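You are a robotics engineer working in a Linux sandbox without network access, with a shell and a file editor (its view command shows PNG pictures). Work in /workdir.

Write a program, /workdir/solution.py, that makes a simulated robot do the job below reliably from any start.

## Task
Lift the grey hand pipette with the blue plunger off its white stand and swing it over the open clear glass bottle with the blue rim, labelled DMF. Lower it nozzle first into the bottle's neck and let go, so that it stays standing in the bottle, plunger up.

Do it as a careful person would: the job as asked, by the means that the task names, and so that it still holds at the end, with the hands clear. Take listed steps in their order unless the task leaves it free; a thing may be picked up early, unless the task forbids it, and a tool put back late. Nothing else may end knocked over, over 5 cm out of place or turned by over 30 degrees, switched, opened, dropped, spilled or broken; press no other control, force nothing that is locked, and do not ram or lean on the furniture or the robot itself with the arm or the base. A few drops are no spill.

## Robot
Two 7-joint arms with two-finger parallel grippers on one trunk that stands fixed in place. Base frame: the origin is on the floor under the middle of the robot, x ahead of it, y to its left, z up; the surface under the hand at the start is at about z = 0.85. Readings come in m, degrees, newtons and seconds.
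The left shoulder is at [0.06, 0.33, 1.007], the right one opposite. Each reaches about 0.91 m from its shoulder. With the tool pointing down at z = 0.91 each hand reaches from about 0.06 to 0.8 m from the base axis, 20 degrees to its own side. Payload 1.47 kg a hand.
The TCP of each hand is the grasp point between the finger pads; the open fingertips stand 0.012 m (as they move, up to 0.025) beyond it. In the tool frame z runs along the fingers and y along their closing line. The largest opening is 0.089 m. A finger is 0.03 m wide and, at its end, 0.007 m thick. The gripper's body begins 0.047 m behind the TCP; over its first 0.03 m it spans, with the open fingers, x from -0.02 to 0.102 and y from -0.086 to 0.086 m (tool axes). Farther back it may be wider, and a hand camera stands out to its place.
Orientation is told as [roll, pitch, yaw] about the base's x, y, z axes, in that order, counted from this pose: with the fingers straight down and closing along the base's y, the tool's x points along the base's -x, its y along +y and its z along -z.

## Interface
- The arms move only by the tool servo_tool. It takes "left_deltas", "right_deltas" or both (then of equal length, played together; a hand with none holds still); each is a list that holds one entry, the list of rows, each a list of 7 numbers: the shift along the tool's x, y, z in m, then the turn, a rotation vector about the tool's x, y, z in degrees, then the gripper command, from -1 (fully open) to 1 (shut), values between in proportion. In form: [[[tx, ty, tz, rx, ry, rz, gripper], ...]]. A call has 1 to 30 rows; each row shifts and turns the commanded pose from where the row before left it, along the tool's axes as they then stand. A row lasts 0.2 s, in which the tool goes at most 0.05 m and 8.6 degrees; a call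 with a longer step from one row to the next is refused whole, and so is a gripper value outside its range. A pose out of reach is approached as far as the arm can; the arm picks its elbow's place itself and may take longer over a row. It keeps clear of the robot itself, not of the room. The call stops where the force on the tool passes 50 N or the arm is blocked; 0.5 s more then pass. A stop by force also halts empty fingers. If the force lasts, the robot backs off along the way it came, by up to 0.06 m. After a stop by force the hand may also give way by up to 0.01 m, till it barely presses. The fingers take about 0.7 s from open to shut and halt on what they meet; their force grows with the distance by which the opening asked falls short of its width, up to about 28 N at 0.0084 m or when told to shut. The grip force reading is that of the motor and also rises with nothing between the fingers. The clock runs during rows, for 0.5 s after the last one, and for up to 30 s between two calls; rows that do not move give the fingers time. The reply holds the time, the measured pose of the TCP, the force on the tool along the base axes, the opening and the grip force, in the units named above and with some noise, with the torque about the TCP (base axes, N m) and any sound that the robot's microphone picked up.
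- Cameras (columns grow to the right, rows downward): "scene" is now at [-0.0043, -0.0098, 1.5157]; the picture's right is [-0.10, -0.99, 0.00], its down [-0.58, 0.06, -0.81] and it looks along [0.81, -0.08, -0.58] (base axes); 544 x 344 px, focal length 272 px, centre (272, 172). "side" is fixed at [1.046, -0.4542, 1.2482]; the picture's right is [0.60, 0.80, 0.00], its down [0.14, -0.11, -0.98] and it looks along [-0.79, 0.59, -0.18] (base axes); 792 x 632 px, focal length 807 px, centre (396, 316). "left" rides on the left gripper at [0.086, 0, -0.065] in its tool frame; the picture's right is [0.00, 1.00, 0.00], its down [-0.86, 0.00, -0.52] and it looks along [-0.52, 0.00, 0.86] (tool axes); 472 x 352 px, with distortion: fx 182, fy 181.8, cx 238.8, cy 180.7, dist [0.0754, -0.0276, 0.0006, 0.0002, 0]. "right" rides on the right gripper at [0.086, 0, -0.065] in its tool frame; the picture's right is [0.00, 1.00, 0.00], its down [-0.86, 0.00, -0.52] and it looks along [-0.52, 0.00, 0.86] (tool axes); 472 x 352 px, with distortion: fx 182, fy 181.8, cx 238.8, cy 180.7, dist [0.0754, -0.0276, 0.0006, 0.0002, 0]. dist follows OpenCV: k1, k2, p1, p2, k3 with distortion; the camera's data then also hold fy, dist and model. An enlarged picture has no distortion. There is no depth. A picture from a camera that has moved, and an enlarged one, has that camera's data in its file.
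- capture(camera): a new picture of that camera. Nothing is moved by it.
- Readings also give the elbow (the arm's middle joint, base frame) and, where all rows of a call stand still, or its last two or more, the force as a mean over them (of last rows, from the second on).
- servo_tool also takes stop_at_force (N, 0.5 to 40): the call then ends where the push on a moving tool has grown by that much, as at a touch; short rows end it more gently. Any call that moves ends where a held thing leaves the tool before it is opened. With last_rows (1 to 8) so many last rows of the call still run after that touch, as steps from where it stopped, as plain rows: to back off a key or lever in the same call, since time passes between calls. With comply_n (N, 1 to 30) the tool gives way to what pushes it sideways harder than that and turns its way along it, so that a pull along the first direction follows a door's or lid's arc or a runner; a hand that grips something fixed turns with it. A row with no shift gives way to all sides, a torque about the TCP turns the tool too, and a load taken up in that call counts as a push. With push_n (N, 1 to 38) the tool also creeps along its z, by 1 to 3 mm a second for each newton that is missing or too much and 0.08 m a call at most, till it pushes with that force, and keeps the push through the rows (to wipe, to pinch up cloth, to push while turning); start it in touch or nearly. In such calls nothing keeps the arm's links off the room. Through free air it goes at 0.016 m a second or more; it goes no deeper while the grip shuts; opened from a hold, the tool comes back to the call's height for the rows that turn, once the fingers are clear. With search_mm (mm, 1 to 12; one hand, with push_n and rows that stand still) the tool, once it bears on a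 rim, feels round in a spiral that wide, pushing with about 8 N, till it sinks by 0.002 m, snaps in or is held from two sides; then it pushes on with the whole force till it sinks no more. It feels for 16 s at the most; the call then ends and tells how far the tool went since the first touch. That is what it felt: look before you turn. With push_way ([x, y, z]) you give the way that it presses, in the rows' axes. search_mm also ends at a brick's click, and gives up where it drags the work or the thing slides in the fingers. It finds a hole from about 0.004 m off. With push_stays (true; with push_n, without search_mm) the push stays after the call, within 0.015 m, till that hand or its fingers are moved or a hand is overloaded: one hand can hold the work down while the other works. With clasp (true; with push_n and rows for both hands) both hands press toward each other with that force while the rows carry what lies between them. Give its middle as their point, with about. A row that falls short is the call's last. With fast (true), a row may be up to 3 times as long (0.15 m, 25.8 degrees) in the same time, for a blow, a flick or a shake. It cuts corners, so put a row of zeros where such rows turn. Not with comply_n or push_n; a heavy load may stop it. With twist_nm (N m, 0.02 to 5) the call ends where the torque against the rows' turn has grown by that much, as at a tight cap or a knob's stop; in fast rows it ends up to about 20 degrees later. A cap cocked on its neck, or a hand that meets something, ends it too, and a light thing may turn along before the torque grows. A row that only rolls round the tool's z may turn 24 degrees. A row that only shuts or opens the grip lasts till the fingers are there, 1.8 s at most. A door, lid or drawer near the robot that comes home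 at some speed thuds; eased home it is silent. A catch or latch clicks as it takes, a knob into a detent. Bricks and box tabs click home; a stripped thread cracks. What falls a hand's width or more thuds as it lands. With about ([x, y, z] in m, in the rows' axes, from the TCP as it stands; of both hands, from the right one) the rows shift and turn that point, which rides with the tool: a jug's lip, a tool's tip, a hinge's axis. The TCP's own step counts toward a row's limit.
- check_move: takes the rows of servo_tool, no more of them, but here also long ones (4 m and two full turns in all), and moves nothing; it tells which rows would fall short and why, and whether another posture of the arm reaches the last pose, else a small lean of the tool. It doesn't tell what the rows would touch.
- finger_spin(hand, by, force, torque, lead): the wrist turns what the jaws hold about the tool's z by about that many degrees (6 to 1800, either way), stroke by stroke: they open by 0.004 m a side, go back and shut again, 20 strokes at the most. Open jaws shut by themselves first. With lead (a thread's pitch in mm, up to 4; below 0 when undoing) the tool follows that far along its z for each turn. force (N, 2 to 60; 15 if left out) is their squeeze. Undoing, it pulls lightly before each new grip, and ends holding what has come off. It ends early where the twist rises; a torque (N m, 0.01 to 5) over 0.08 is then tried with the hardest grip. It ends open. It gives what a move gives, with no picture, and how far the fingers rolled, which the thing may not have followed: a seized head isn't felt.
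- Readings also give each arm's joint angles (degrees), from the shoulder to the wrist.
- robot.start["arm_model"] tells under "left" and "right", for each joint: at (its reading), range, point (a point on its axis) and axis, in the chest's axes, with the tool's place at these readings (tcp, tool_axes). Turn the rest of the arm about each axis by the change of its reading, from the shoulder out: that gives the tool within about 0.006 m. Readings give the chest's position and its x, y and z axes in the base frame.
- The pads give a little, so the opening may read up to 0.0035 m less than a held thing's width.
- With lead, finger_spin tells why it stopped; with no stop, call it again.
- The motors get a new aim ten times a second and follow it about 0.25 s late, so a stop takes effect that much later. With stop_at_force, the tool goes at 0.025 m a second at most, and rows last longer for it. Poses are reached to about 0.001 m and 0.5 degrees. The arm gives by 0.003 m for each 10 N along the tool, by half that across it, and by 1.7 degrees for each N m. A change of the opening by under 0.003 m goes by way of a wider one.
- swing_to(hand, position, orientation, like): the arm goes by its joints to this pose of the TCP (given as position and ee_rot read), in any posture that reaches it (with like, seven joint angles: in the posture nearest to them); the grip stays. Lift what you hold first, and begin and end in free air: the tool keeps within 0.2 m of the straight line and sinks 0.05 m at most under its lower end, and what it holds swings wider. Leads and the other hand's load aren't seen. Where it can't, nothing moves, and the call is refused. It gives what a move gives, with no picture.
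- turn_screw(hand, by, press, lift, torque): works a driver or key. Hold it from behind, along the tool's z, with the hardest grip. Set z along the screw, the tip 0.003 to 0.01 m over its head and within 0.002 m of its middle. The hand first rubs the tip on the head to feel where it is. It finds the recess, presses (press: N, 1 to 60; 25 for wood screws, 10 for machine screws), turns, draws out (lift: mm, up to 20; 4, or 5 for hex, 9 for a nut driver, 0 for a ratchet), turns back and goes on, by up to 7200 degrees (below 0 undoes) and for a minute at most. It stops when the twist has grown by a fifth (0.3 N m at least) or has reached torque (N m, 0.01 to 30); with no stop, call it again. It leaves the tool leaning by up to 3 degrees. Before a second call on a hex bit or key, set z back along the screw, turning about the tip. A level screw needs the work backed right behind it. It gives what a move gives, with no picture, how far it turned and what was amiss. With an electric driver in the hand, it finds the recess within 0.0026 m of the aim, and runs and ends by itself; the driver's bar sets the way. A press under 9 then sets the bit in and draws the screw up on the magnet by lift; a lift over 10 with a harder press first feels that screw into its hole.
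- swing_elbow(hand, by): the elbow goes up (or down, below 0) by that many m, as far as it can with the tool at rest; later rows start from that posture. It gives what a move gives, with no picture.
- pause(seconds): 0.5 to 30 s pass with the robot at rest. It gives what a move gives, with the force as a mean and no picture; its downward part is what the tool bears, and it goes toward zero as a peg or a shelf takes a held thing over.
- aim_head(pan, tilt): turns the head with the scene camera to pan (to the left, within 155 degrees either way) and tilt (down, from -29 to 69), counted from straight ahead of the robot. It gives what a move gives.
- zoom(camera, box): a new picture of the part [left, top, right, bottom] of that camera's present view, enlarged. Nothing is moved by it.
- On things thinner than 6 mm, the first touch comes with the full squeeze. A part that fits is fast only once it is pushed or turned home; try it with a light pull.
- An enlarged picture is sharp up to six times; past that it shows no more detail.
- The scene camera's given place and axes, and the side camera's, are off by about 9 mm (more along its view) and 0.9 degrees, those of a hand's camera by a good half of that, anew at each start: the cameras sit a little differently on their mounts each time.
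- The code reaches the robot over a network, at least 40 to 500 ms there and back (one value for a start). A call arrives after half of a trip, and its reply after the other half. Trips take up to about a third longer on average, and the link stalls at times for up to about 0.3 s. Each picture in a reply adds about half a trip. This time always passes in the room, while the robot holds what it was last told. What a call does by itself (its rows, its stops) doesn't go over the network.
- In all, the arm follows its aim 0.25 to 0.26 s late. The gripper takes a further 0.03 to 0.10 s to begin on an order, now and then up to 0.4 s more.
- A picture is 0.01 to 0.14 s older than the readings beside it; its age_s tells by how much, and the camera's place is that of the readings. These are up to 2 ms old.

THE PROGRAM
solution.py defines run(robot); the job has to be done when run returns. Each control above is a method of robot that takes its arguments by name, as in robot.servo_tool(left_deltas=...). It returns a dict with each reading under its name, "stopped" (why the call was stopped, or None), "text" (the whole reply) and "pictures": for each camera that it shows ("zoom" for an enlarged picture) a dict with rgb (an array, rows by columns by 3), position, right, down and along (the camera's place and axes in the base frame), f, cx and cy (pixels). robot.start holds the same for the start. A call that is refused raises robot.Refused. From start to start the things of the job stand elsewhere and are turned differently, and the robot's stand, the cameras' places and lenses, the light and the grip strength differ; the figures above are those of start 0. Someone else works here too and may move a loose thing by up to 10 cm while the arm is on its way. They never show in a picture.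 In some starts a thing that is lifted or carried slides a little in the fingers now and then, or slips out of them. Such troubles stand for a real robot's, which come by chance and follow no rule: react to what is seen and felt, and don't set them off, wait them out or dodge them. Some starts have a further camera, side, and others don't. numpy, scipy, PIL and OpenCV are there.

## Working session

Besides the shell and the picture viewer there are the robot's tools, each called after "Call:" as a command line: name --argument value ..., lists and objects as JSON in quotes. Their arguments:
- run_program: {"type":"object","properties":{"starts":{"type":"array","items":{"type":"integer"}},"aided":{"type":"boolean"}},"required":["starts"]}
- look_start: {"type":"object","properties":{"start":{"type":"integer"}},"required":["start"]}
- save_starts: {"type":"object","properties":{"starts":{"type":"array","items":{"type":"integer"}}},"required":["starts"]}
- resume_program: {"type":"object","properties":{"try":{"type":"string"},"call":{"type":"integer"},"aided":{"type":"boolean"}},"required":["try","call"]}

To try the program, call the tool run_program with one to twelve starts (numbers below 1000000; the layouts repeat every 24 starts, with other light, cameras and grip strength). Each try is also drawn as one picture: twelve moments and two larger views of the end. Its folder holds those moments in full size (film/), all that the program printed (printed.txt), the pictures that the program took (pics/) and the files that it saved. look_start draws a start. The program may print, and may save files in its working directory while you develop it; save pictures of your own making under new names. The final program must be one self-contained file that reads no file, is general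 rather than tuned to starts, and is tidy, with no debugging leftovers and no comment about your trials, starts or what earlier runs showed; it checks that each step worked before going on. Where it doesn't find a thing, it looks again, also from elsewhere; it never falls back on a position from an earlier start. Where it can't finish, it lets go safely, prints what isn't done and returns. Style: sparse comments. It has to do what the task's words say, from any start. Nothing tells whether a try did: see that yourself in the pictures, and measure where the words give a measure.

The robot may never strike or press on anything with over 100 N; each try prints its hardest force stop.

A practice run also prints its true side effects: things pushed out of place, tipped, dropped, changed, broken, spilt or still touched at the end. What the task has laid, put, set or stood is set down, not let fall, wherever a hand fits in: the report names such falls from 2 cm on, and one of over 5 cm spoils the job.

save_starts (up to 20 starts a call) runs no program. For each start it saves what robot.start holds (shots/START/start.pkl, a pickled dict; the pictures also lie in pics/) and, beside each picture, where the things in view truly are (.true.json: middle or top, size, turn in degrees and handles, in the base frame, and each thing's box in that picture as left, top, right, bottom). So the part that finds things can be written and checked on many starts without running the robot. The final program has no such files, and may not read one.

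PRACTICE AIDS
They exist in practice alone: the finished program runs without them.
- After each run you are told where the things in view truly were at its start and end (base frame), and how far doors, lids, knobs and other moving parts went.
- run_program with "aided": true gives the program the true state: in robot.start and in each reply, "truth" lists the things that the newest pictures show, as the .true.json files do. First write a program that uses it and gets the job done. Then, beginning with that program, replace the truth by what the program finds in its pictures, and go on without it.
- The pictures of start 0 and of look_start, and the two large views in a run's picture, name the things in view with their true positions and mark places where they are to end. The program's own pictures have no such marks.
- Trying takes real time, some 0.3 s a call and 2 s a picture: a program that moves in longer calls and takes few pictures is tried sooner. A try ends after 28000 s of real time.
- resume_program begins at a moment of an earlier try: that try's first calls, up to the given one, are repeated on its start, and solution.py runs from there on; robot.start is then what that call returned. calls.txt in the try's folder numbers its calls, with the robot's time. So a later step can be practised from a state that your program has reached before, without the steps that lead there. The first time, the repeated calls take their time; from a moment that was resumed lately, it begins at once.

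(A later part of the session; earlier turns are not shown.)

```bash
cd /workdir && ls && cat build.sh && wc -l src/*.py && cat src/a_head.py src/b_vis.py
```

```text
__pycache__
ba.pkl
ba.py
build.sh
core.py
cs.py
dat.py
dp.py
e1.py
e2.py
e3.py
ed.py
fitik.py
hang.sh
kin.py
lg.sh
lib.py
meas.py
mont.py
ov.py
pics
pl.py
plan.py
ps.pkl
ps.py
rect.py
runs
shots
sm.sh
solution.py
src
src_v1
src_v2
src_v3
start0
summ.py
t1.py
tp.py
tv.py
tv2.py
v2.py
vis.py
#!/bin/bash
cd /workdir
if [ "$1" = clean ]; then cat src/[a-e]_*.py | grep -v '^ *note(' > solution.py; else cat src/[a-e]_*.py src/z_dev.py $1 > solution.py; fi
cat src/[a-e]_*.py > core.py; echo 'def note(*a): pass' >> core.py
python -m py_compile solution.py
   90 src/a_head.py
  208 src/b_vis.py
  255 src/c_plan.py
  218 src/d_robot.py
  427 src/e_job.py
    6 src/y_away.py
   25 src/y_drop.py
   52 src/y_hang.py
   16 src/y_lay.py
    9 src/y_level.py
   17 src/y_meas.py
   22 src/y_moved.py
   26 src/y_regrip.py
   26 src/y_stop.py
   41 src/z_dev.py
 1438 total
"""Takes the hand pipette off its stand and leaves it standing in the open DMF bottle."""

from collections import namedtuple
from itertools import product

import cv2
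import numpy as np
from scipy.ndimage import gaussian_filter1d, map_coordinates
from scipy.optimize import least_squares
from scipy.spatial.transform import Rotation

UP = np.array([0.0, 0.0, 1.0])
BENCH = 0.85
FIXED = 1e-5  # the give of a quantity that a fit has to leave alone

# Labware, in m. The pipette's place is the middle of its collar's underside.
FORK_HEIGHT = 0.2145
RIM_HEIGHT = 0.142
PIPETTE_LENGTH = 0.171
BODY_WIDTH = 0.021
COLLAR_RADIUS = 0.01664
LYING_SLOPE = 5.0
RACK_TOP = BENCH + 0.125

# Level fingers hold the body under the fork. They carry it tipped up a little,
# so that a pipette that slides comes to hang on them by its collar.
BITE = 0.005
GRIP_BELOW = 0.031
CARRY_TILT = -7.0
LEAN = 8.0
FULL_WIDTH = 0.089
APPROACH_WIDTH = 0.045
RELEASE_WIDTH = 0.052
CARRY_HEIGHT = BENCH + 0.39

# Joint angles to set out from; they are the same for both arms.
POSTURES = np.radians([[64, -45, -14, 131, -55, 49, 55], [40, -43, 0, 134, -36, 38, 43],
                       [88, -51, -24, 130, -70, 64, 63]])

# The tool's tilt at which the held pipette is upright; how far the grasp point then lies
# under the collar, and how far short of the pipette's axis.
Hold = namedtuple("Hold", "tilt below short", defaults=(0.0, GRIP_BELOW, 0.0))
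LOWEST_HOLD = Hold(0.0, -0.045, -0.025)

# A thing's place and axis, and the share of its outline that the picture bore out.
Sighting = namedtuple("Sighting", "place axis met", defaults=(0.0,))


class Setback(Exception):
    """A step did not work; `cost` is how much of the robot's patience that uses up."""

    def __init__(self, what, cost=1):
        super().__init__(what)
        self.cost = cost


def unit(v):
    return v / np.linalg.norm(v, axis=-1, keepdims=True)


def turn(rotvec):
    return Rotation.from_rotvec(rotvec).as_matrix()


def heading(yaw):
    y = np.radians(yaw)
    return np.stack([np.cos(y), np.sin(y), np.zeros_like(y)], axis=-1)


def axes_along(axis):
    across = unit(np.cross(axis, [0.6, 0.48, -0.64]))
    return np.c_[across, np.cross(axis, across), axis]


def surest(sightings, enough=0.75):
    """The first sighting that is good enough, else the best of them all, else None."""
    best = None
    for seen in filter(None, sightings):
        if seen.met > enough:
            return seen
        if not best or seen.met > best.met:
            best = seen
    return best


def fingertip(width):
    """How far the fingertips stand beyond the TCP at this opening."""
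    return np.sqrt(0.055 ** 2 - (width / 2 - 0.009) ** 2) - 0.030


# ---------------------------------------------------------------- seeing

def circle(radius, z, n=72):
    return radius * heading(np.arange(n) * 360 / n) + z * UP


def disc(radius, low, high, fillet):
    rings = []
    for a in np.radians([0, 22, 45, 68, 90]):
        r, dz = radius - fillet * (1 - np.cos(a)), fillet * (1 - np.sin(a))
        rings += [circle(r, low + dz), circle(r, high - dz)]
    return np.vstack(rings)


def camera_pose(picture):
    return np.array(picture["position"]), np.c_[picture["right"], picture["down"], picture["along"]]


class View:
    """An undistorted picture with the pose of its camera."""

    def __init__(self, picture, position, axes):
        self.f = picture["f"]
        self.centre = np.array([picture["cx"], picture["cy"]]) - 0.5
        self.position, self.axes = position, axes
        r, g, b = np.moveaxis(cv2.GaussianBlur(picture["rgb"].astype(np.float32), (0, 0), 0.7), 2, 0)
        self.light = (r + g + b) / 3
        self.chroma = b - (r + g) / 2
        strength = (b - np.maximum(r, g)) / (b + 20)
        # The loose screw caps are a deeper, redder blue than collar and rim.
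        self.blue = ((strength > 0.2) & (g - r > 0.18 * (b - r))).astype(np.uint8)

    def project(self, points):
        d = (points - self.position) @ self.axes
        return self.centre + self.f * d[..., :2] / d[..., 2:]

    def on_level(self, pixel, level, normal):
        ray = self.axes @ np.r_[(pixel - self.centre) / self.f, 1.0]
        return self.position + ray * (level - self.position @ normal) / min(ray @ normal, -1e-3)

    @staticmethod
    def sample(image, pixels):
        return map_coordinates(image, [pixels[..., 1], pixels[..., 0]], order=1, cval=np.nan)

    def edges(self, image, pixels, normals, reach, step):
        """Where the image drops most along each normal, and whether it drops by `step`."""
        t = np.arange(-reach - 3, reach + 3.01, 0.5)
        values = self.sample(image, pixels[:, None] + t[None, :, None] * normals[:, None])
        drop = -np.nan_to_num(gaussian_filter1d(values, 1.5, axis=1, order=1))
        k = 6 + drop[:, 6:-6].argmax(axis=1)
        i = np.arange(len(k))
        a, b, c = drop[i, k - 1], drop[i, k], drop[i, k + 1]
        shift = t[k] + np.clip(0.25 * (a - c) / np.minimum(a - 2 * b + c, -1e-6), -0.5, 0.5)
        return pixels + shift[:, None] * normals, values[i, k - 6] - values[i, k + 6] > step


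class Shape:
    """A blue thing made of convex parts, with a round hole or without."""

    def __init__(self, parts, least_met, hole=None):
        self.parts, self.least_met, self.hole = parts, least_met, hole

    def template(self, view, place, axes):
        polygons = [cv2.convexHull(view.project(place + p @ axes.T).astype(np.float32))[:, 0]
                    for p in self.parts]
        low, high = np.vstack(polygons).min(axis=0), np.vstack(polygons).max(axis=0)
        band = max(2, int(0.14 * (high - low).max()))
        corner = np.floor(low) - band - 1
        inside = np.zeros(tuple((high - corner + band + 2).astype(int))[::-1], np.uint8)
        for p in polygons:
            cv2.fillPoly(inside, [np.round((p - corner) * 16).astype(np.int32)], 1, shift=4)
        around = cv2.dilate(inside, np.ones((2 * band + 1,) * 2, np.uint8))
        if self.hole is not None:
            p = view.project(place + self.hole @ axes.T)
            cv2.fillPoly(inside, [np.round((p - corner) * 16).astype(np.int32)], 0, shift=4)
        around = around - inside
        weights = inside / max(inside.sum(), 1) - 1.5 * around / around.sum()
        return weights.astype(np.float32), corner

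    def search(self, view, stances, normal):
        """Scores up to 1 and sightings, best first. `stances` pairs the levels along `normal` and axes to try."""
        _, _, stats, middles = cv2.connectedComponentsWithStats(view.blue)
        found = []
        for ((x, y, w, h, area), middle), (level, axis) in product(zip(stats[1:], middles[1:]), stances):
            place = view.on_level(middle, level, normal)
            depth = (place - view.position) @ view.axes[:, 2]
            if not 0.045 < depth < 1.5 or area < 4e-5 * (view.f / depth) ** 2:
                continue
            weights, corner = self.template(view, place, axes_along(axis))
            pad = max(weights.shape)
            window = np.pad(view.blue, pad)[y:y + h + 2 * pad, x:x + w + 2 * pad]
            match = cv2.matchTemplate(window.astype(np.float32), weights, cv2.TM_CCORR)
            _, score, _, best = cv2.minMaxLoc(match)
            shift = np.array(best) + [x - pad, y - pad] - corner
            found.append((score, Sighting(view.on_level(view.project(place) + shift, level, normal), axis)))
        return sorted(found, key=lambda f: -f[0])

    def outline(self, view, place, axes):
        normals = circle(1, 0, 40)[:, :2]
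        points = [p[(view.project(place + p @ axes.T) @ normals.T).argmax(axis=0)] for p in self.parts]
        outward = [normals] * len(points)
        if self.hole is not None:
            uv = view.project(place + self.hole @ axes.T)
            points.append(self.hole[(uv @ normals.T).argmax(axis=0)])
            outward.append(-normals)
        return np.vstack(points), np.vstack(outward)

    def fit(self, view, guess, sink, lean):
        """Fits the outline to the picture; height and lean give way by about `sink` and `lean`."""
        place, axes = guess.place, axes_along(guess.axis)
        spread = np.array([0.02, 0.02, sink, lean, lean])
        x = np.zeros(5)

        def placed(x):
            return place + x[:3], axes @ turn([x[3], x[4], 0])

        def misfit(x, points, seen, normals):
            p, a = placed(x)
            return ((view.project(p + points @ a.T) - seen) * normals).sum(axis=1)

        scale = view.f / np.linalg.norm(place - view.position)
        for reach in (0.003, 0.002, 0.001, 0.0006):
            p, a = placed(x)
            points, normals = self.outline(view, p, a)
            seen, ok = view.edges(view.chroma, view.project(p + points @ a.T), normals,
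                                  max(2.0, reach * scale), 22)
            if ok.sum() < 12:
                return guess
            data = points[ok], seen[ok], normals[ok]
            x = least_squares(lambda x: np.r_[misfit(x, *data), x / spread], x,
                              loss="cauchy", f_scale=0.35, x_scale=spread).x
            if np.linalg.norm(x[:3]) > 0.3 * view.f / scale:
                return guess
        met = (np.abs(misfit(x, *data)) < max(1.0, 0.0004 * scale)).sum() / len(points)
        p, a = placed(x)
        return Sighting(p, a[:, 2], met)


HEAD = Shape([disc(COLLAR_RADIUS, 0.0, 0.01105, 0.0021), disc(0.00826, 0.0273, 0.03324, 0.0019)], 0.52)
COLLAR, KNOB = (Shape([part], 0.55) for part in HEAD.parts)
RIM = Shape([disc(0.02215, -0.00285, 0.0, 0.0003)], 0.42, hole=circle(0.01787, 0.0))

# A fallen pipette has its nozzle on the bench, and lies on its collar or leans on something.
FALLEN = [(BENCH + 0.002 + PIPETTE_LENGTH * np.sin(slope), np.cos(slope) * heading(yaw) + np.sin(slope) * UP)
          for slope in np.radians([LYING_SLOPE, 22, 42, 65]) for yaw in range(0, 360, 15)]


def finger_lines(width):
    """Points on the fingers' visible edges in the tool frame, with their tangents."""
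    tip, rows = fingertip(width), []
    for side in (-1, 1):
        y = side * width / 2
        rows += [[x, y, tip - 0.0007, side, 0, 0] for x in np.linspace(-0.009, 0.009, 8)]
        rows += [[-0.0154, y, tip - d, 0, 0, side] for d in np.linspace(0.006, 0.026, 8)]
        rows += [[0.015, y + side * d, tip - 0.0018, 0, 1, 0] for d in np.linspace(0.003, 0.0056, 4)]
    rows = np.array(rows)
    return rows[:, :3], rows[:, 3:]


def fit_mount(shots, position, axes):
    """The hand camera's true place on the tool, from pictures of the fingers.

    `shots` pairs each picture with its opening. Also returns the share of edges met."""
    spread = np.r_[[0.005] * 3, [np.radians(0.5)] * 3]
    views = [(View(picture, position, axes), *finger_lines(width)) for picture, width in shots]

    def misfit(x, data):
        out = []
        for view, points, seen, normals in data:
            view.position, view.axes = position + x[:3], turn(x[3:]) @ axes
            out.append(((view.project(points) - seen) * normals).sum(axis=1))
        return np.concatenate(out)

    x = np.zeros(6)
    for reach in (0.016, 0.008, 0.003, 0.001):
        data = []
        for view, points, tangents in views:
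            view.position, view.axes = position + x[:3], turn(x[3:]) @ axes
            uv = view.project(points)
            along = unit(view.project(points + 1e-4 * tangents) - uv)
            normals = np.c_[along[:, 1], -along[:, 0]]
            dark = -view.light if reach < 0.002 else -80 * np.log(view.light + 20)
            seen, ok = view.edges(dark, uv, normals, reach * view.f / 0.12, 25)
            data.append((view, points[ok], seen[ok], normals[ok]))
        x = least_squares(lambda x: np.r_[misfit(x, data), x / spread], x,
                          loss="soft_l1", f_scale=0.7, x_scale=spread).x
    met = (np.abs(misfit(x, data)) < 1.5).sum() / sum(len(v[1]) for v in views)
    return position + x[:3], turn(x[3:]) @ axes, met


def plate_yaw(view, stand):
    """The way into the fork, from the white foot plate under it, and the share of its edge met."""
    s = np.linspace(-0.8, 0.8, 12)
    one = np.ones_like(s)
    square = np.vstack([np.c_[one, s], np.c_[-one, s], np.c_[s, one], np.c_[s, -one]])
    outward = np.trunc(square)
    yaws = np.arange(-89.0, 90.0)
    ahead, left = heading(yaws)[:, None], heading(yaws + 90)[:, None]
    whiteness = []
    for margin in (-0.004, 0.006):
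        xy = square * [0.06, 0.05] + margin * outward
        points = stand - (FORK_HEIGHT - 0.008) * UP + xy[:, :1] * ahead + xy[:, 1:] * left
        whiteness.append(view.sample(view.chroma / (view.light + 20), view.project(points)))
    met = np.clip(np.nan_to_num(whiteness[0] - whiteness[1]) / 0.06, 0, 1).mean(axis=1)
    met = gaussian_filter1d(met, 3, mode="wrap")
    return yaws[met.argmax()], met.max()
```

```bash
cd /workdir && cat src/c_plan.py src/d_robot.py
```

```text
# ---------------------------------------------------------------- planning

def tool_axes(yaw, tilt):
    """Tool axes with the fingers toward `yaw` and dipped by `tilt`, the camera on top."""
    yaw, tilt = np.broadcast_arrays(yaw, np.radians(tilt))
    cos, sin = np.cos(tilt)[..., None], np.sin(tilt)[..., None]
    x, z = sin * heading(yaw) + cos * UP, cos * heading(yaw) - sin * UP
    return np.stack([x, np.cross(z, x), z], axis=-1)


def pose(point, yaw, tilt=0.0):
    """The grasp point, yaw and tilt in one row, or in one row for each of many."""
    out = np.empty(np.broadcast_shapes(np.shape(point)[:-1], np.shape(yaw)) + (5,))
    out[..., :3], out[..., 3], out[..., 4] = point, yaw, tilt
    return out


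def at_height(poses, z):
    poses = poses.copy()
    poses[..., 2] = z
    return poses


def backed_off(poses, by):
    poses = poses.copy()
    poses[..., :3] -= by * tool_axes(poses[..., 3], poses[..., 4])[..., 2]
    return poses


def tcp_of(poses):
    return backed_off(poses, BITE)[..., :3], tool_axes(poses[..., 3], poses[..., 4])


def between(a, b, step, angle):
    d = np.abs(b - a)
    n = max(np.linalg.norm(d[..., :3], axis=-1).max() / step, d[..., 3:].sum(axis=-1).max() / angle)
    return np.linspace(a, b, int(n) + 2)[1:]


def finger_depth(tilt):
    """How far the shut fingers' lowest corner lies under the grasp point."""
    tilt = np.radians(tilt)
    return 0.015 * np.abs(np.cos(tilt)) + (fingertip(BODY_WIDTH) - BITE) * np.abs(np.sin(tilt))


def carry_height(hold):
    return CARRY_HEIGHT + max(0.0, GRIP_BELOW - hold.below)


def fetch_route(stand, facing, yaw):
    """Three poses to look from, the grasp, and the way over the fork's lips, out and up."""
    grasp, ahead = stand - GRIP_BELOW * UP, heading(yaw)
    lifted = grasp + 0.0055 * UP
    out = lifted - 0.056 * heading(facing)
    tipped = pose(out + 0.02 * UP, yaw, CARRY_TILT)
    return [pose(grasp - 0.125 * ahead + 0.175 * UP, yaw, 20), pose(grasp - 0.11 * ahead + 0.04 * UP, yaw, 8),
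            pose(grasp - 0.065 * ahead, yaw), pose(grasp, yaw),
            pose(lifted, yaw), pose(out, yaw), tipped, at_height(tipped, CARRY_HEIGHT)]


def in_neck(rim, yaw, hold, height, lean):
    """The pose, so high over the rim, that puts the pipette's axis through the neck, leaning away from the hand."""
    ahead = (height + 0.008) * np.tan(np.radians(lean)) - hold.short / np.cos(np.radians(lean))
    return pose(rim + height * UP + ahead * heading(yaw), yaw, hold.tilt + lean)


def delivery_route(rim, yaw, hold):
    """Over the bottle, nozzle at its mouth, shaft in, body in; then back and up.

    The last lean keeps the wrist above the racks."""
    entry = in_neck(rim, yaw, hold, PIPETTE_LENGTH + 0.02 - hold.below, np.clip(CARRY_TILT - hold.tilt, -LEAN, LEAN))
    tilt = hold.tilt + LEAN
    wrist = RACK_TOP + 0.054 - min(length * np.sin(np.radians(tilt)) for length in (0.14, 0.26))
    down = in_neck(rim, yaw, hold, max(0.044 - hold.below, 0.0025 + finger_depth(tilt), wrist - rim[2]), LEAN)
    back = backed_off(down, 0.065 - hold.short)
    return [at_height(entry, carry_height(hold)), entry, in_neck(rim, yaw, hold, 0.11 - hold.below, 0.0), down,
            back, at_height(back, CARRY_HEIGHT)]


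def midway(start, goal, nod):
    middle = (start + goal) / 2
    middle[..., 4] += nod
    return middle


def side_views(rim, hold):
    """Poses from which the hand's camera sees the bottle beside the fingers."""
    yaw, aside = np.array(list(product(np.arange(-120.0, 121.0, 30.0), (-45, 45)))).T
    return at_height(pose(rim - 0.33 * heading(yaw + aside), yaw, CARRY_TILT), carry_height(hold))


def bench_route(start, low, hover):
    """Turns the hand in free air, goes over the place at the height `hover`, and down to `low`."""
    turned = low.copy()
    turned[..., :3] = start[0], start[1], BENCH + 0.32
    return [(start + turned) / 2, turned, at_height(low, hover), low]


def bench_grasp(fallen, hold):
    """The pose that has this hold on a fallen pipette; past a tilt of 90 the camera faces the nozzle's way."""
    yaw, slope = np.degrees([np.arctan2(fallen.axis[1], fallen.axis[0]), np.arcsin(fallen.axis[2])])
    yaw, tilt = (yaw + 180, hold.tilt - 90 + slope) if hold.tilt > 90 else (yaw, hold.tilt + 90 - slope)
    point = fallen.place - hold.below * fallen.axis
    point[2] = max(point[2], BENCH + 0.002 + finger_depth(tilt))
    return pose(point, yaw, tilt)


# Holds to try on a fallen pipette, best first. Only the first two suit the bottle.
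BENCH_HOLDS = [Hold(0.0, 0.028), Hold(15.0, 0.04)] + [
    Hold(tilt, below) for below in (0.055, 0.03, 0.08) for tilt in (0.0, 180.0, -30.0, 150.0)]

# An obstacle; the first `spared` balls of the arm, counted from the held pipette on, may touch it.
Box = namedtuple("Box", "middle yaw half spared", defaults=(0,))
FINGER_BALLS, HAND_BALLS = 16, 19


def room_boxes(stand, on_bench=False):
    """The mast, the bench, and the labware beyond the stand."""
    return [Box(np.zeros(3), 0.0, [0.04, 0.04, 1.6]),
            Box(np.zeros(3), 0.0, [2, 2, BENCH + 0.01], FINGER_BALLS),
            Box(np.array([stand[0] + 1.05, 0, 0]), 0.0, [1, 2, RACK_TOP], HAND_BALLS if on_bench else 6)]


def stand_box(stand, facing):
    return Box(stand + 0.011 * heading(facing) - 0.11 * UP, facing, [0.035, 0.023, 0.115])


def bottle_box(rim):
    return Box(rim - 0.07 * UP, 0.0, [0.025, 0.025, 0.07])


# The hand's yaw over the bottle, how far it nods on the way there to spare the wrist a twist,
# and how far the elbow is then raised.
NODS = np.array([0.0, 25.0, 45.0])
DELIVERIES = np.array(list(product(np.arange(-120.0, 121.0, 10.0), NODS, (0.0, 0.06, 0.12))))


class Arm:
    """Kinematics of one arm, for many postures at a time."""

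    def __init__(self, start, hand):
        model, self.side = start["arm_model"][hand], 1 if hand == "left" else -1
        chest, origin = np.array(start["chest axes"]), np.array(start["chest position"])
        self.zero, self.limits = np.radians(model["at"]), np.radians(model["range"])
        self.limits[3, 1] = np.radians(170)  # folded further, the wrist nears the shoulder
        self.points = np.array(model["point"]) @ chest + origin
        self.axes = unit(np.array(model["axis"]) @ chest)
        self.tcp = np.array(model["tcp"]) @ chest + origin
        self.tool = (np.array(model["tool_axes"]) @ chest).T

    def forward(self, q):
        r, t = np.tile(np.eye(3), (len(q), 1, 1)), np.zeros((len(q), 3))
        points, axes = [], []
        for point, axis, angle in zip(self.points, self.axes, (q - self.zero).T):
            points.append(r @ point + t)
            axes.append(r @ axis)
            r = r @ turn(angle[:, None] * axis)
            t = points[-1] - r @ point
        return r @ self.tcp + t, r @ self.tool, np.stack(points, axis=1), np.stack(axes, axis=1)

    def solve(self, q, poses, elbow_height=None):
        """The postures that the servo finds from `q` on, and whether they reach the poses."""
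        goal, goal_axes = tcp_of(poses)
        for _ in range(4 if elbow_height is None else 20):
            tcp, tool, points, axes = self.forward(q)
            twist = Rotation.from_matrix(goal_axes @ tool.swapaxes(1, 2)).as_rotvec()
            error = np.c_[goal - tcp, 0.3 * twist]
            jt = np.concatenate([np.cross(axes, tcp[:, None] - points), 0.3 * axes], axis=2)
            if elbow_height is not None:
                rise = np.cross(axes, points[:, 3:4] - points)[..., 2] * (np.arange(7) < 3)
                jt = np.dstack([jt, rise])
                error = np.c_[error, np.clip(elbow_height - points[:, 3, 2], -0.015, 0.015)]
            normal = jt.swapaxes(1, 2) @ jt + 1e-4 * np.eye(error.shape[1])
            step = (jt @ np.linalg.solve(normal, error[..., None]))[..., 0]
            q = q + step / np.maximum(1, np.abs(step).max(axis=1, keepdims=True) / 0.3)
        return q, np.linalg.norm(error, axis=1) < 0.001

    def balls(self, q, width, holds):
        """Centres and radii of balls that cover the held pipette and the arm up to the elbow."""
        tcp, tool, points, axes = self.forward(q)
        tilt, below, short = holds.T[..., None]
        along = below - np.linspace(-0.025, PIPETTE_LENGTH - 0.005, 6)
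        load = along[..., None] * heading(-tilt)[..., [0, 2, 1]] + (BITE + short)[..., None] * UP
        finger = [(0.002, 0.018, 0.006), (0.002, 0.0, 0.006), (0.005, -0.016, 0.008),
                  (0.019, -0.04, 0.015), (0.027, -0.063, 0.018)]
        body = [(0.08, 0, -0.07, 0.035), (0.01, 0, -0.095, 0.05), (0, 0, -0.15, 0.048),
                (0, 0, -0.2, 0.048), (0, 0, -0.255, 0.05)]
        hand = np.array([(0, side * (width / 2 + y), z, r) for y, z, r in finger for side in (-1, 1)] + body)
        # From the wrist back along the forearm, and out along the axes of wrist and elbow.
        links = np.array([(0, -0.03, 0, 0.045), (0, 0.055, 0, 0.04), (0.06, 0.06, 0, 0.035), (0.12, 0.04, 0, 0.04),
                          (0.18, 0, 0, 0.047), (0.26, 0, 0, 0.05), (0.33, 0, 0.075, 0.052), (0.33, 0, -0.02, 0.05)])
        elbow = points[:, 3:4] + np.array([[-0.06], [0.075]]) * self.side * axes[:, 3:4]
        centres = [tcp[:, None] + part @ tool.swapaxes(1, 2) for part in (load, hand[:, :3])]
        centres += [points[:, 4:5] + self.side * links[:, :3] @ axes[:, [4, 5, 3]], elbow]
        return np.concatenate(centres, axis=1), np.r_[[0.008] * 6, hand[:, 3], links[:, 3], 0.052, 0.052]

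    def follow(self, q, route, boxes, width, hold=Hold(), room=0.025):
        """The last postures along these routes, and the least room that each leaves (below 0: no way)."""
        q, room, holds = q.copy(), room + np.zeros(len(q)), np.broadcast_to(hold, (len(q), 3))
        route = [np.broadcast_to(poses, (len(q), 5)) for poses in route]
        for poses in np.vstack([between(a, b, 0.04, 12) for a, b in zip(route, route[1:])]):
            live = room > 0
            if not live.any():
                break
            q[live], reached = self.solve(q[live], poses[live])
            slack = np.minimum(q[live] - self.limits[:, 0], self.limits[:, 1] - q[live]).min(axis=1)
            gaps = [room[live], np.where(reached, 0.1 * slack, -1)]
            centres, radii = self.balls(q[live], width, holds[live])
            for box in boxes:
                beyond = np.abs((centres - box.middle) @ turn(np.radians(box.yaw) * UP)) - box.half
                gaps.append((np.linalg.norm(np.maximum(beyond, 0), axis=2) - radii)[:, box.spared:].min(axis=1))
            room[live] = np.min(gaps, axis=0)
        return q, room

    def rate_deliveries(self, q, starts, boxes, rim, hold=Hold(), room=(0.025,)):
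        """For each posture, the merit of each of the DELIVERIES (below 0: no way)."""
        yaw, nod, lift = np.tile(DELIVERIES, (len(q), 1)).T
        q, starts, room = (np.repeat(each, len(DELIVERIES), 0) for each in (q, starts, room))
        route = delivery_route(rim, yaw, hold)
        q, room = self.follow(q, [starts, midway(starts, route[0], nod), route[0]], boxes, BODY_WIDTH, hold, room)
        q, raised = self.solve(q, route[0], self.forward(q)[2][:, 3, 2] + lift)
        q, room = self.follow(q, route, boxes, RELEASE_WIDTH, hold, np.where(raised, room, -1))
        merit = room + 0.025 - 2e-5 * np.abs(yaw - starts[:, 3]) - 4e-4 * nod - 0.04 * lift
        return np.where(room > 0.003, merit, -1).reshape(-1, len(DELIVERIES))

    def plan_fetch(self, postures, start, stand, facing, rim):
        """The merit of the best way to do it all (below 0: none), its posture and its grasp yaw."""
        q, yaw = postures.repeat(3, 0), np.tile(facing + np.array([-18.0, 0.0, 18.0]), len(postures))
        route = [start] + fetch_route(stand, facing, yaw)
        q, room = self.follow(q, route, room_boxes(stand) + [bottle_box(rim)], APPROACH_WIDTH)
        merits = self.rate_deliveries(q, route[-1], room_boxes(stand) + [stand_box(stand, facing)], rim, room=room)
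        choice = (merits[:, ~DELIVERIES[:, 1:].any(axis=1)] > 0).sum(axis=1)
        merit = merits.max(axis=1) + 2e-4 * choice + room - 5e-5 * np.abs(yaw - facing)
        best = merit.argmax()
        return merit[best], postures[best // 3], yaw[best]

    def plan_carry(self, posture, start, goal, boxes, hold):
        """The poses that lead through free air to the goal, with a nod where that gives more room."""
        middles = midway(np.tile(start, (len(NODS), 1)), goal, NODS)
        _, room = self.follow(posture.repeat(len(NODS), 0), [start, middles, goal], boxes, BODY_WIDTH, hold)
        best = (room - 4e-4 * NODS).argmax()
        return [middles[best], goal] if best else [goal]

    def plan_bench(self, posture, start, lows, holds, boxes):
        """For each low pose with its hold, the room on the best route there, and that route."""
        lap, hover = np.tile(list(product((0, -360), BENCH + np.array([0.28, 0.22, 0.16]))), (len(lows), 1)).T
        lows, holds = np.repeat(lows, 6, 0), np.repeat(holds, 6, 0)
        lows[:, 3] = start[3] + (lows[:, 3] - start[3]) % 360 + lap
        route = bench_route(start, lows, hover)
        _, room = self.follow(posture.repeat(len(lows), 0), [start] + route, boxes, APPROACH_WIDTH, holds)
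        merit = room + 0.02 * hover - 1e-5 * np.abs(lows[:, 3] - start[3])
        best = merit.reshape(-1, 6).argmax(axis=1) + np.arange(0, len(lows), 6)
        return room[best], np.stack(route, axis=1)[best]


# ---------------------------------------------------------------- the robot

class Link:
    """The robot with its latest readings."""

    def __init__(self, robot):
        self.robot, self.readings = robot, dict(robot.start)

    def call(self, control, **arguments):
        try:
            reply = getattr(self.robot, control)(**arguments)
        except self.robot.Refused as refusal:
            raise Setback(f"{control} was refused: {refusal}") from None
        self.readings.update(reply)
        return reply


class Camera:
    """A camera that zooms in on places."""

    def __init__(self, link, name):
        self.link, self.name = link, name
        self.lens = link.robot.start["pictures"][name]
        self.shift, self.twist = np.zeros(3), np.eye(3)

    def given_pose(self):
        return camera_pose(self.lens)

    def zoom(self, box):
        return self.link.call("zoom", camera=self.name, box=[int(v) for v in box])["pictures"]["zoom"]

    def local(self, point):
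        position, axes = self.given_pose()
        return ((point - position) @ axes - self.shift) @ self.twist

    def bearing(self, point):
        """The ray to a point that was seen; a later calibration does not change it."""
        return self.given_pose()[1] @ unit(self.local(point))

    def look(self, point, half):
        """An enlarged view of what lies within `half` of the point; None where that is out of view."""
        x, y, depth = self.local(point)
        height, width = self.lens["rgb"].shape[:2]
        if depth < 0.03:
            return None
        middle = np.array([self.lens["cx"], self.lens["cy"]]) + self.lens["f"] * np.array([x, y]) / depth
        if not (0 < middle[0] < width and 0 < middle[1] < height):
            return None
        size = np.clip(self.lens["f"] * half / depth, height / 12, height / 2) * np.array([width / height, 1])
        middle = np.clip(middle, size, [width, height] - size)
        picture = self.zoom([*(middle - size), *(middle + size)])
        position, axes = camera_pose(picture)
        return View(picture, position + axes @ self.shift, axes @ self.twist)

    def find(self, shape, around, half, sink=0.02, lean=FIXED, stances=None, normal=UP):
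        """A sighting of the shape within about `half` of `around`, or None; by default upright at that height."""
        stances = stances or [(around[2], UP)]
        view = self.look(around, half)
        found = shape.search(view, stances, normal) if view else []
        if half < 0.07:
            fits = [shape.fit(view, guess, sink, lean) for score, guess in found[:5] if score > 0.25]
            seen = max(fits, key=lambda fit: fit.met, default=None)
            note("find", self.name, shape is RIM, len(stances), found and found[0][0], *(seen or ()))
            return seen if seen and seen.met > shape.least_met else None
        spots = []
        for score, guess in found:
            fresh = all(np.linalg.norm(view.project(guess.place) - view.project(spot)) > 15 for spot in spots)
            if score > 0.2 and fresh and np.linalg.norm(guess.place - around) < 2 * half:
                spots.append(guess.place)
        return surest(self.find(shape, spot, 0.05, sink, lean, stances, normal) for spot in spots[:3])


class Head(Camera):
    def aim(self, pan, tilt):
        self.link.call("aim_head", pan=pan, tilt=tilt)
        self.lens = self.link.call("capture", camera=self.name)["pictures"][self.name]


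class Hand(Camera):
    """An arm with its gripper and camera."""

    def __init__(self, link, name):
        super().__init__(link, name)
        self.side = 1 if name == "left" else -1
        self.arm = Arm(link.robot.start, name)
        self.command, self.hold, self.width_when_shown = -1.0, Hold(), None
        self.mount, self.edges_met = self.on_tool(self.lens), 0.6
        self.parking, self.parked = pose([0.34, 0.43 * self.side, 1.32], 180.0 - 18 * self.side, 130.0), None
        self.staging = pose([0.43, 0.1 * self.side, 1.25], -15.0 * self.side, 30.0)
        self.showing = pose([0.43, -0.19 * self.side, 1.33], -35.0 * self.side, CARRY_TILT)
        self.lookout = pose([0.58, 0.26 * self.side, 1.25], -30.0 * self.side, 25.0)

    def read(self, what):
        return np.array(self.link.readings[f"{self.name}_{what}"])

    def tool(self):
        axes = Rotation.from_euler("xyz", self.read("ee_rot"), degrees=True).as_matrix() * [-1, 1, -1]
        return self.read("position"), axes

    def on_tool(self, picture):
        (tcp, axes), (position, camera_axes) = self.tool(), camera_pose(picture)
        return axes.T @ (position - tcp), axes.T @ camera_axes

    def given_pose(self):
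        tcp, axes = self.tool()
        return tcp + axes @ self.mount[0], axes @ self.mount[1]

    def pose(self):
        tcp, axes = self.tool()
        return pose(tcp + BITE * axes[:, 2], np.degrees(np.arctan2(axes[0, 1], -axes[1, 1])),
                    np.degrees(np.arctan2(-axes[2, 2], axes[2, 0])))

    def posture(self):
        return np.radians(self.read("joint angles"))[None]

    def holds(self):
        return self.command == 1 and 0.004 < self.read("grip_width") < 2 * COLLAR_RADIUS + 0.005

    def holds_body(self):
        return self.holds() and abs(self.read("grip_width") - BODY_WIDTH) < 0.005

    def servo(self, rows, **options):
        return self.link.call("servo_tool", **{f"{self.name}_deltas": [rows]}, **options)["stopped"]

    def grip(self, width):
        self.command, self.width_when_shown = float(1 - 2 * width / FULL_WIDTH), None
        for _ in range(2):
            if not self.servo([[0.0] * 6 + [self.command]] * 2):
                break

    def glide(self, goal, step, **options):
        """Goes straight toward the pose. Returns how far from it the hand ends."""
        start, (tcp, axes), rows = self.pose(), self.tool(), []
        start[3] += 360 * round((goal[3] - start[3]) / 360)
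        for next_tcp, next_axes in zip(*tcp_of(between(start, goal, step, 6))):
            twist = Rotation.from_matrix(axes.T @ next_axes).as_rotvec(degrees=True)
            rows.append(np.r_[(next_tcp - tcp) @ axes, twist, self.command].tolist())
            tcp, axes = next_tcp, next_axes
        rows += [[0.0] * 6 + [self.command]] * 2
        for first in range(0, len(rows), 30):
            if self.servo(rows[first:first + 30], **options):
                break
        return np.linalg.norm(self.pose()[:3] - goal[:3])

    def move(self, goal, step=0.035, within=0.005):
        held = self.holds()
        for _ in range(2):
            off = self.glide(goal, step)
            if held and not self.holds():
                raise Setback("the pipette slipped out of the fingers")
            if off < within or self.link.readings["stopped"]:
                break
        if off > 0.01:
            raise Setback(f"the {self.name} hand stopped {off:.3f} m short")

    def swing(self, goal, posture):
        tcp, axes = tcp_of(goal)
        angles = Rotation.from_matrix(axes * [-1, 1, -1]).as_euler("xyz", degrees=True)
        self.link.call("swing_to", hand=self.name, position=tcp.tolist(), orientation=angles.tolist(),
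                       like=np.degrees(posture).tolist())
        if np.linalg.norm(self.pose()[:3] - goal[:3]) > 0.02:
            raise Setback(f"the {self.name} arm did not finish its swing")

    def load(self):
        """Where the hold puts the pipette."""
        up, _, ahead = (self.tool()[1] @ turn([0, np.radians(self.hold.tilt), 0])).T
        return Sighting(self.pose()[:3] + self.hold.below * up + self.hold.short * ahead, up)

    def set_hold(self, seen):
        offset, (x, y, z) = seen.place - self.pose()[:3], self.tool()[1].T
        self.hold = Hold(np.degrees(np.arctan2(-seen.axis @ z, seen.axis @ x)),
                         offset @ seen.axis, offset @ np.cross(seen.axis, y))
        note("hold", *self.hold, "aside", offset @ y * 1e3, np.degrees(seen.axis @ y))

    def inspect(self):
        """Measures how the pipette sits in the fingers. Returns its sighting, or None where that is in doubt."""
        if self.width_when_shown is not None:
            return self.load() if abs(self.read("grip_width") - self.width_when_shown) < 0.001 else None
        for _ in range(3):
            collar, up, _ = self.load()
            stances = [(collar[2] - slid, turn(lean * self.tool()[1][:, 1]) @ up)
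                       for slid in (-0.008, 0, 0.008, 0.016) for lean in (-0.2, 0, 0.2)]
            seen = (self.find(HEAD, collar + 0.008 * up, 0.04, lean=0.2, stances=stances)
                    or self.find(HEAD, collar, 0.07, lean=0.2, stances=stances))
            if not seen or not self.holds():
                return None
            self.set_hold(seen)
            if np.linalg.norm(seen.place - collar) < 0.005:
                return seen
        return None

    def park(self):
        """Takes the hand out of the head's view and the other arm's way, its camera toward the bench."""
        if self.parked is None:
            self.command = 0.8
            self.move(self.parking, 0.045)
            self.parked = self.posture()[0]
        elif np.linalg.norm(self.pose()[:3] - self.parking[:3]) > 0.05:
            self.swing(self.parking, self.parked)

    def calibrate(self):
        """Finds how the camera really sits on the hand from its view of the fingers, and leaves them ajar."""
        if self.edges_met > 0.9:
            self.grip(APPROACH_WIDTH)
            return
        shots = []
        for width, span in ((FULL_WIDTH, 0.72), (APPROACH_WIDTH, 0.5)):
            self.grip(width)
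            middle = np.array([self.lens["cx"], self.lens["cy"] + 0.36 * self.lens["f"]])
            size = span * self.lens["f"] * np.array([1, 0.72])
            shots.append((self.zoom([*(middle - size), *(middle + size)]), float(self.read("grip_width"))))
        self.mount = self.on_tool(shots[-1][0])
        position, axes, met = fit_mount(shots, *self.mount)
        note("calibrate", met, (position - self.mount[0]) * 1e3)
        if met > self.edges_met:
            self.shift, self.twist = (position - self.mount[0]) @ self.mount[1], self.mount[1].T @ axes
            self.edges_met = met
```

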